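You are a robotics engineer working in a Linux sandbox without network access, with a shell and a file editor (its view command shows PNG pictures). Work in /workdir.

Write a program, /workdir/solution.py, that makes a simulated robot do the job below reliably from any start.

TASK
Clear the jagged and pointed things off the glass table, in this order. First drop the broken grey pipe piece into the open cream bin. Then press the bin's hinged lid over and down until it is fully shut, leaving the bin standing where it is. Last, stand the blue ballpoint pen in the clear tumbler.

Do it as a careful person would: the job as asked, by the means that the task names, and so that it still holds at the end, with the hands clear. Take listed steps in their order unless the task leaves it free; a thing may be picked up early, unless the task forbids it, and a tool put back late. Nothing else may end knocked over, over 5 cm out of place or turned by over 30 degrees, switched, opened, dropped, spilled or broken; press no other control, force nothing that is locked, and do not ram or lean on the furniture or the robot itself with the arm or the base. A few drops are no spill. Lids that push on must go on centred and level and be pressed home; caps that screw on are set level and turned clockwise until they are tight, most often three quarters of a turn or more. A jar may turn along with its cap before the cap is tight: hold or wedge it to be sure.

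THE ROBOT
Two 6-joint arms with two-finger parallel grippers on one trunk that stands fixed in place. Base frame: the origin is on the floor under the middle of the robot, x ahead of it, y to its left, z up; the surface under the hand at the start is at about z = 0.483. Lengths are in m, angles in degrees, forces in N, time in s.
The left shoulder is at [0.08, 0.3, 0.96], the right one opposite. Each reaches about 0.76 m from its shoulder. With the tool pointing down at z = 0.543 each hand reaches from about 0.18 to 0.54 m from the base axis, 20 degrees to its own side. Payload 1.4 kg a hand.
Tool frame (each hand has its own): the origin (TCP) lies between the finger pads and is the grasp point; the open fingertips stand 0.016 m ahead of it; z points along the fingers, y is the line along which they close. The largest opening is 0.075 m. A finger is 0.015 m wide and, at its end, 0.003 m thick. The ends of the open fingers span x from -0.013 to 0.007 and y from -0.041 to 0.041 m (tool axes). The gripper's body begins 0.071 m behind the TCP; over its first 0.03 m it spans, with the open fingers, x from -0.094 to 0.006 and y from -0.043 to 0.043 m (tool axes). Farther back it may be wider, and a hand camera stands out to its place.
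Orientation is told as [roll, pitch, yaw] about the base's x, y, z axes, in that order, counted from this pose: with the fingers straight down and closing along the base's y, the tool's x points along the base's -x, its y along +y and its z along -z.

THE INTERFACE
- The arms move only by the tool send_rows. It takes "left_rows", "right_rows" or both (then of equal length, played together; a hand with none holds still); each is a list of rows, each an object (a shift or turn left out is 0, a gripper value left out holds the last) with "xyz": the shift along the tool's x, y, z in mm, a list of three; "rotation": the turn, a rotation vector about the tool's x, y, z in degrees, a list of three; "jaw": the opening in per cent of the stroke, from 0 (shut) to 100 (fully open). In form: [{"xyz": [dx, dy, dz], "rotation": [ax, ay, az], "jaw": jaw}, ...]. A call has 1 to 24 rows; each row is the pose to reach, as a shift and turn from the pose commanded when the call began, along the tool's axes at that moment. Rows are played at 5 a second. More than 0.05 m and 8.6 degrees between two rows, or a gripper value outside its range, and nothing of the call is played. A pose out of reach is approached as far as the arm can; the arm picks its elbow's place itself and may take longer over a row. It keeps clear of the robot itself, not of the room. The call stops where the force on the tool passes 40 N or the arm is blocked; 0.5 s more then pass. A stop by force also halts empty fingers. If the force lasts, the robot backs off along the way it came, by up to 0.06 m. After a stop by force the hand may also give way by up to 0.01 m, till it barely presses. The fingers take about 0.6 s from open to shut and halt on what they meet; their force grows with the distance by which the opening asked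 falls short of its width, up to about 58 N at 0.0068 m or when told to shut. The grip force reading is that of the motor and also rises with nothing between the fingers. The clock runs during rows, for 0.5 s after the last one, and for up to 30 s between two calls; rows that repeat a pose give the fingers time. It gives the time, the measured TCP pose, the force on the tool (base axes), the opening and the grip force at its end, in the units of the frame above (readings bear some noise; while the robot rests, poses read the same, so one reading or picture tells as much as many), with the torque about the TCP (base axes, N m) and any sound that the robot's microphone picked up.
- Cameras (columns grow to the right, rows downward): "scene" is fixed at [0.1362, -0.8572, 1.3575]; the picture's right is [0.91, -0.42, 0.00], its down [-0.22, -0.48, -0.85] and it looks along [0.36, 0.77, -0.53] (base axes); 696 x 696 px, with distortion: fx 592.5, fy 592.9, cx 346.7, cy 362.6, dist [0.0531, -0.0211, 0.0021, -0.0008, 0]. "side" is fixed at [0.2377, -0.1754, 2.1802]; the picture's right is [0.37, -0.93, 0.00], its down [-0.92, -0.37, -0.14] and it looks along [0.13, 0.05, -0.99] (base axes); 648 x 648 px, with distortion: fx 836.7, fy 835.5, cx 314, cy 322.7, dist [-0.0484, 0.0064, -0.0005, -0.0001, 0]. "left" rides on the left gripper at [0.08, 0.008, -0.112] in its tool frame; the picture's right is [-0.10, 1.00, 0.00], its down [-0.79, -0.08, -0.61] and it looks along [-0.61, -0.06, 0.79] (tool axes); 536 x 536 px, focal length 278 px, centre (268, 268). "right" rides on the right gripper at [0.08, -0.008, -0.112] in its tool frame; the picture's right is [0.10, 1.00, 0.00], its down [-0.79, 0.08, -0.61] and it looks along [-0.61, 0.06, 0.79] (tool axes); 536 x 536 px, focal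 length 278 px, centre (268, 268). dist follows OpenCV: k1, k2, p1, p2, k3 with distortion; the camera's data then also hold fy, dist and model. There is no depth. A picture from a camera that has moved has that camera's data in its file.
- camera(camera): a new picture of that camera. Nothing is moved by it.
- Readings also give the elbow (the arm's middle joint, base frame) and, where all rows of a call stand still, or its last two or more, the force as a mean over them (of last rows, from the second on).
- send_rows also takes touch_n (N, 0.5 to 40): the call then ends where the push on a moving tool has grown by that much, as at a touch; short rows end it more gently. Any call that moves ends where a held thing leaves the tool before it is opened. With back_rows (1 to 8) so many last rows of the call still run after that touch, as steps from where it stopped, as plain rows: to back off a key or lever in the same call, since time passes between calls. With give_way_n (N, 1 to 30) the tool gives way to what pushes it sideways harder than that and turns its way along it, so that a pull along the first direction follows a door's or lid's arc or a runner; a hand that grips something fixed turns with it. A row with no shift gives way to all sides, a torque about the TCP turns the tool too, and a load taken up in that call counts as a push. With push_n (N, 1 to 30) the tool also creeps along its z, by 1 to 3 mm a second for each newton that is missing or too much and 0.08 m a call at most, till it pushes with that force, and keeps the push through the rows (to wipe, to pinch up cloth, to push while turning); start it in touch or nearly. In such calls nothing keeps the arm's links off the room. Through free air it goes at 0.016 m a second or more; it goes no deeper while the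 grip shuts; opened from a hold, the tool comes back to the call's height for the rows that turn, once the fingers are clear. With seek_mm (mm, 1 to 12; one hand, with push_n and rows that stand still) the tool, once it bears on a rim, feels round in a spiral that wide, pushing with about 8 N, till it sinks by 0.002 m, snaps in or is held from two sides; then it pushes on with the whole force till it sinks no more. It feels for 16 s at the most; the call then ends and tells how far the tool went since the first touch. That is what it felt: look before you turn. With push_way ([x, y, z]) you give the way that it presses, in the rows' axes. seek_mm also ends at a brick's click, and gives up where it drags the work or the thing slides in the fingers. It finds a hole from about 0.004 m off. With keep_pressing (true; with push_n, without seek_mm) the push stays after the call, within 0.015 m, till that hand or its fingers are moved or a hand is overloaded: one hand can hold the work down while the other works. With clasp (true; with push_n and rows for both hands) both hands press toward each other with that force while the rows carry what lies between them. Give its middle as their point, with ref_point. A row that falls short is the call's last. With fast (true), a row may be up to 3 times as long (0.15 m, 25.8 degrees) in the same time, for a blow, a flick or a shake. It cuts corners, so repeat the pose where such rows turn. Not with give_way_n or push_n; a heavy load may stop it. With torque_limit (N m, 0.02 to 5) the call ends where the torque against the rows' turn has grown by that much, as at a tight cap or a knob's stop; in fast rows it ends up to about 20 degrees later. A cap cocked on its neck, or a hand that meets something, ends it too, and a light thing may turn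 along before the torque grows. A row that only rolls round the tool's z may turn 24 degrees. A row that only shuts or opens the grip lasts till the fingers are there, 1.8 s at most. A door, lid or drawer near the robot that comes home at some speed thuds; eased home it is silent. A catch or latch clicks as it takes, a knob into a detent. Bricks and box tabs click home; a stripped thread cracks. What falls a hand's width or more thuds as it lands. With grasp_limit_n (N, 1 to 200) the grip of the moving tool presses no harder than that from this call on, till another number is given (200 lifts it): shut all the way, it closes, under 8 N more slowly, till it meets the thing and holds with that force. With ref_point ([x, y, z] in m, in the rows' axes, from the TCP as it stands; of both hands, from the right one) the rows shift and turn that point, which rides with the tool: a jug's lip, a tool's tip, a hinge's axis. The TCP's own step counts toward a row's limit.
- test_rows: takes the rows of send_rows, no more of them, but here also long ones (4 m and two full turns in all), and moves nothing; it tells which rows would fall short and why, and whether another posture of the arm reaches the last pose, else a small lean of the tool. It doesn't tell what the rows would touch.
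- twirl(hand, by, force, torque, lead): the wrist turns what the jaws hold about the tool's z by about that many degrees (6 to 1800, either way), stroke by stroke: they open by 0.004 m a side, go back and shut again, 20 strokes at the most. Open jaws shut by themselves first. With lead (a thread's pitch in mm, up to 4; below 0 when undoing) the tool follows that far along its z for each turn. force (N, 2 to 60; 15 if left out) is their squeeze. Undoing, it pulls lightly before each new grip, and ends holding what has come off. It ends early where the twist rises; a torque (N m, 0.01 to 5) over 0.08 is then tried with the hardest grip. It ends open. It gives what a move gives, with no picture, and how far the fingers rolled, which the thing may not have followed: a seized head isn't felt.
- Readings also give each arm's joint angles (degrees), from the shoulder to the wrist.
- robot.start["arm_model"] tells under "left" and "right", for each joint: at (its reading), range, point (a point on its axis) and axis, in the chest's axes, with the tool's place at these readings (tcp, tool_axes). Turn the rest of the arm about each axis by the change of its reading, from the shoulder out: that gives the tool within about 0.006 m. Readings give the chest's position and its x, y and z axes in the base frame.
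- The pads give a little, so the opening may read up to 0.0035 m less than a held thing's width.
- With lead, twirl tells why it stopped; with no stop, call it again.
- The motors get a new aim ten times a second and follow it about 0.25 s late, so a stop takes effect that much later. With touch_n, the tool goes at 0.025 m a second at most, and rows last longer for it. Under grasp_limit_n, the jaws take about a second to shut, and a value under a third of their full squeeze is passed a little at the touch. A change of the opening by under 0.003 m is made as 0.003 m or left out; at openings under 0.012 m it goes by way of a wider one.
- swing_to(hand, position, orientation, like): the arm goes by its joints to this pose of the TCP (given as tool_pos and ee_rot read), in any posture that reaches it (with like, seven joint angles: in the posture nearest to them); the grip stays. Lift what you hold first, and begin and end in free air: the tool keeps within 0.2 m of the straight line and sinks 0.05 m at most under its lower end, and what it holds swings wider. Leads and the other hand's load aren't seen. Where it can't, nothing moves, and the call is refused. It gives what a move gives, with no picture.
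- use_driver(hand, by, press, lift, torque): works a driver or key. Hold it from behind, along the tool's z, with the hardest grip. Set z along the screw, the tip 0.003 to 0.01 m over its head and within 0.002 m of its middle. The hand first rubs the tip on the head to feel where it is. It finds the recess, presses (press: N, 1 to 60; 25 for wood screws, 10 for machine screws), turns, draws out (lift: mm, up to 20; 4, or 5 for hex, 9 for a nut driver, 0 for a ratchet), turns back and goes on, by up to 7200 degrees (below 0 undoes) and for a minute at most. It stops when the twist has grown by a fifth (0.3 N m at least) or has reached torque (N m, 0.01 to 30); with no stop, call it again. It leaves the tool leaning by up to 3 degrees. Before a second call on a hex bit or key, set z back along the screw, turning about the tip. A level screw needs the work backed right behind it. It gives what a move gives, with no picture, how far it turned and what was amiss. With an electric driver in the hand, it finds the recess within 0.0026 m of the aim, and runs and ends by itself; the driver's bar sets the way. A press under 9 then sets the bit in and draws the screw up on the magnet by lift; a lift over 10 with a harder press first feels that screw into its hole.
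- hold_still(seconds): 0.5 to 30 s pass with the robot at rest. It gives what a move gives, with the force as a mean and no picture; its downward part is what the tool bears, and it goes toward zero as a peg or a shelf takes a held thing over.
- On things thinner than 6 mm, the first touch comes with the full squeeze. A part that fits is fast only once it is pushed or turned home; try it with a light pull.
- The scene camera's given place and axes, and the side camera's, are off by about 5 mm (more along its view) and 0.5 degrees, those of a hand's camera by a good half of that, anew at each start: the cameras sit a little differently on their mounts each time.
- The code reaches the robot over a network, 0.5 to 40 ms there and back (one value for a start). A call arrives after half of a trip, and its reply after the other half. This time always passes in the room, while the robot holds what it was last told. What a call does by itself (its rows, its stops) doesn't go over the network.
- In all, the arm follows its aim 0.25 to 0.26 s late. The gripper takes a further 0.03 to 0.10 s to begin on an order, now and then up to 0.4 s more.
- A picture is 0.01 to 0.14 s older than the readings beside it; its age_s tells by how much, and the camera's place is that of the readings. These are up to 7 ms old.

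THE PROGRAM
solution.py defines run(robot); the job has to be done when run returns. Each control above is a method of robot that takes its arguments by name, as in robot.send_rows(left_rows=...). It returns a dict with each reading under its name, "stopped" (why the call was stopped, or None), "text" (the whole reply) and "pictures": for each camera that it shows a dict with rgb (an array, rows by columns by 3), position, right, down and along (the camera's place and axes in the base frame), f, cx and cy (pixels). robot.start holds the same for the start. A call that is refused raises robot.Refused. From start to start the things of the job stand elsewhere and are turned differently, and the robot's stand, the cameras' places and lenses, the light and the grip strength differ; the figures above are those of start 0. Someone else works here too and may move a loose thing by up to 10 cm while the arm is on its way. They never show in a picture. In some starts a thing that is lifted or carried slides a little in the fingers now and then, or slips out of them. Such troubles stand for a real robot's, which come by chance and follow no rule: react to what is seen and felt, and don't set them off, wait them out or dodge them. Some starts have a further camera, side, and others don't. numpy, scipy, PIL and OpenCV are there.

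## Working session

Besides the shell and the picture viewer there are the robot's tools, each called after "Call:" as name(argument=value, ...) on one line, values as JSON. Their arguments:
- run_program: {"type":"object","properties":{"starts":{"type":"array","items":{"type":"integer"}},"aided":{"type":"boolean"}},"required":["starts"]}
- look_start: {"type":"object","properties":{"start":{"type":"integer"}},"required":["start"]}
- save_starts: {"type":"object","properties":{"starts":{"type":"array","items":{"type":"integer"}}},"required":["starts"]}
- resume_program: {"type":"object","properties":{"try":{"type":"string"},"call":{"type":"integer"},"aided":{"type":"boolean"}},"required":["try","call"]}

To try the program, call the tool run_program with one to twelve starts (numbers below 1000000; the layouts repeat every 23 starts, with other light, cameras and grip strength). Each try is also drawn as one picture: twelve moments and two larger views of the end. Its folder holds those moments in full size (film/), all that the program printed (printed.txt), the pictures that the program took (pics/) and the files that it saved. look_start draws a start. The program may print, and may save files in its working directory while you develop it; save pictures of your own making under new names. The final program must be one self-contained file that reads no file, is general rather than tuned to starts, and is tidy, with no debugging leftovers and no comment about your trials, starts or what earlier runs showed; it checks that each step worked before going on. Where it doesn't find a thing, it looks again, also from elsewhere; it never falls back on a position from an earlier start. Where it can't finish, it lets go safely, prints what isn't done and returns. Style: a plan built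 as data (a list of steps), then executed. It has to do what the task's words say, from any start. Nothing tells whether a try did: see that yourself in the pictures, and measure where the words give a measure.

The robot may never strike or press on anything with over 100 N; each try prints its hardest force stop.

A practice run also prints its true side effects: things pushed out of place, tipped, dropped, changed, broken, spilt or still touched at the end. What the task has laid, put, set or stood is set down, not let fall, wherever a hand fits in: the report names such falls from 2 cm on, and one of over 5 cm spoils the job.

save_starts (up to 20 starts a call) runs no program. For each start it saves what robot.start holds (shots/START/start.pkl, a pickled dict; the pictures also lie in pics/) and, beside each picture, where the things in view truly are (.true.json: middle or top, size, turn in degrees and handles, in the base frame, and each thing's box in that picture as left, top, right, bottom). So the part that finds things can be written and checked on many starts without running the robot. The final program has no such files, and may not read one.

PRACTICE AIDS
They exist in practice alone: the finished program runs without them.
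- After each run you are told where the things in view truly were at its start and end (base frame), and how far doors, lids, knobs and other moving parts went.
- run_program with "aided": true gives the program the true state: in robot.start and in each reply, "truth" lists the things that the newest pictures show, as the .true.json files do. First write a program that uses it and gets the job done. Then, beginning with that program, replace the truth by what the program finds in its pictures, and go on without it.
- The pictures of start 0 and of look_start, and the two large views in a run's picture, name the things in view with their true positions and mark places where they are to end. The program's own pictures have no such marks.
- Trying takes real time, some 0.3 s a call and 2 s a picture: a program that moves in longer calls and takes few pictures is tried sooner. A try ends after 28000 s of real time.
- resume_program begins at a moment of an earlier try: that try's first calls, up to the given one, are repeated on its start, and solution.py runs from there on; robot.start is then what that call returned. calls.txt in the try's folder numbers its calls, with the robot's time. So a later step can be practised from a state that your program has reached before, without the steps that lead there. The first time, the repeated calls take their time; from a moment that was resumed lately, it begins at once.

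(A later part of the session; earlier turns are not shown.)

View /workdir/dev/m3.jpg

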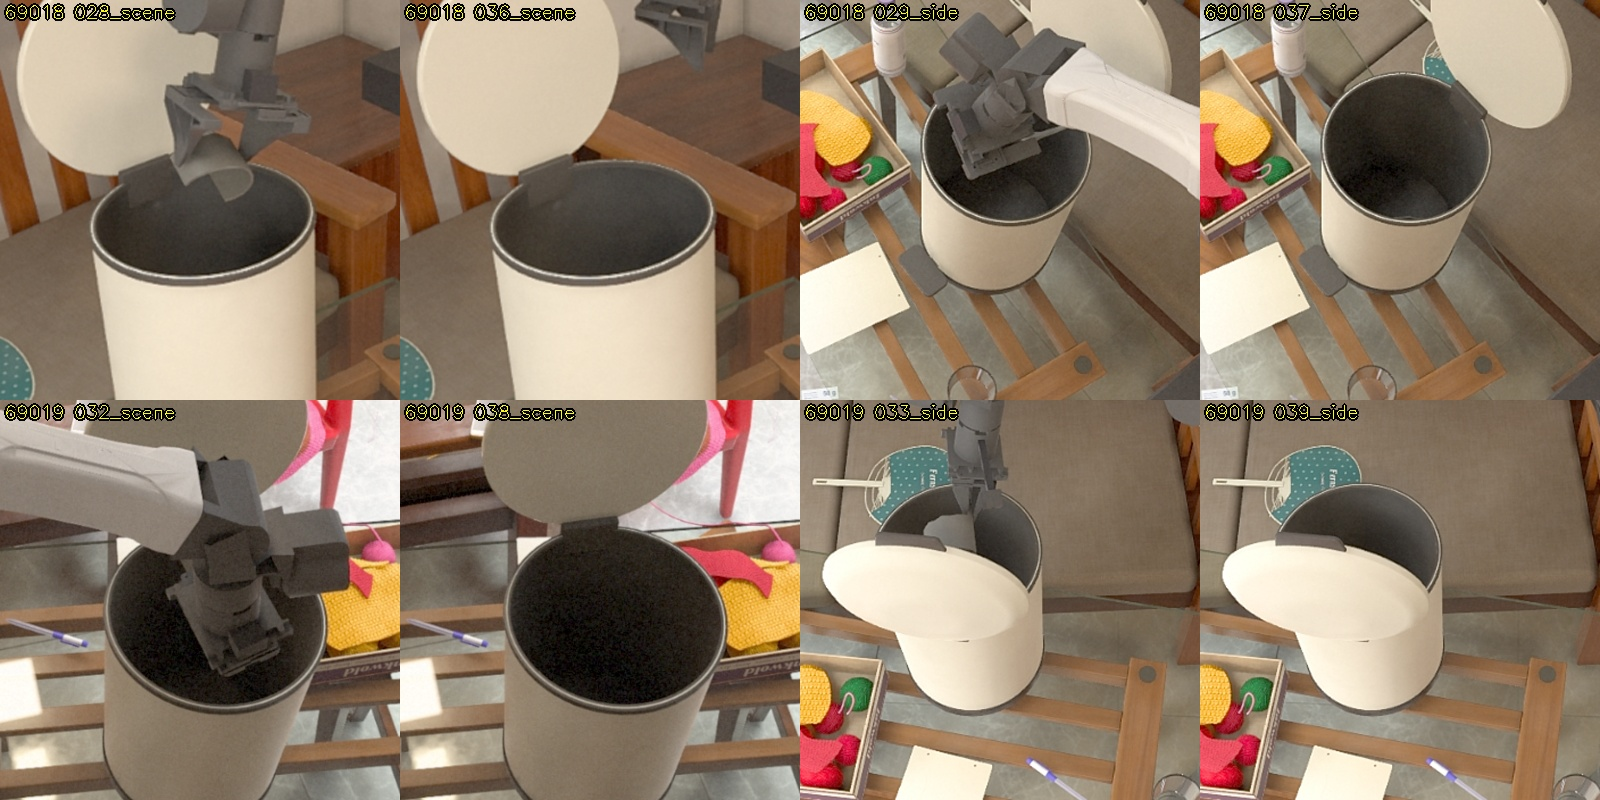

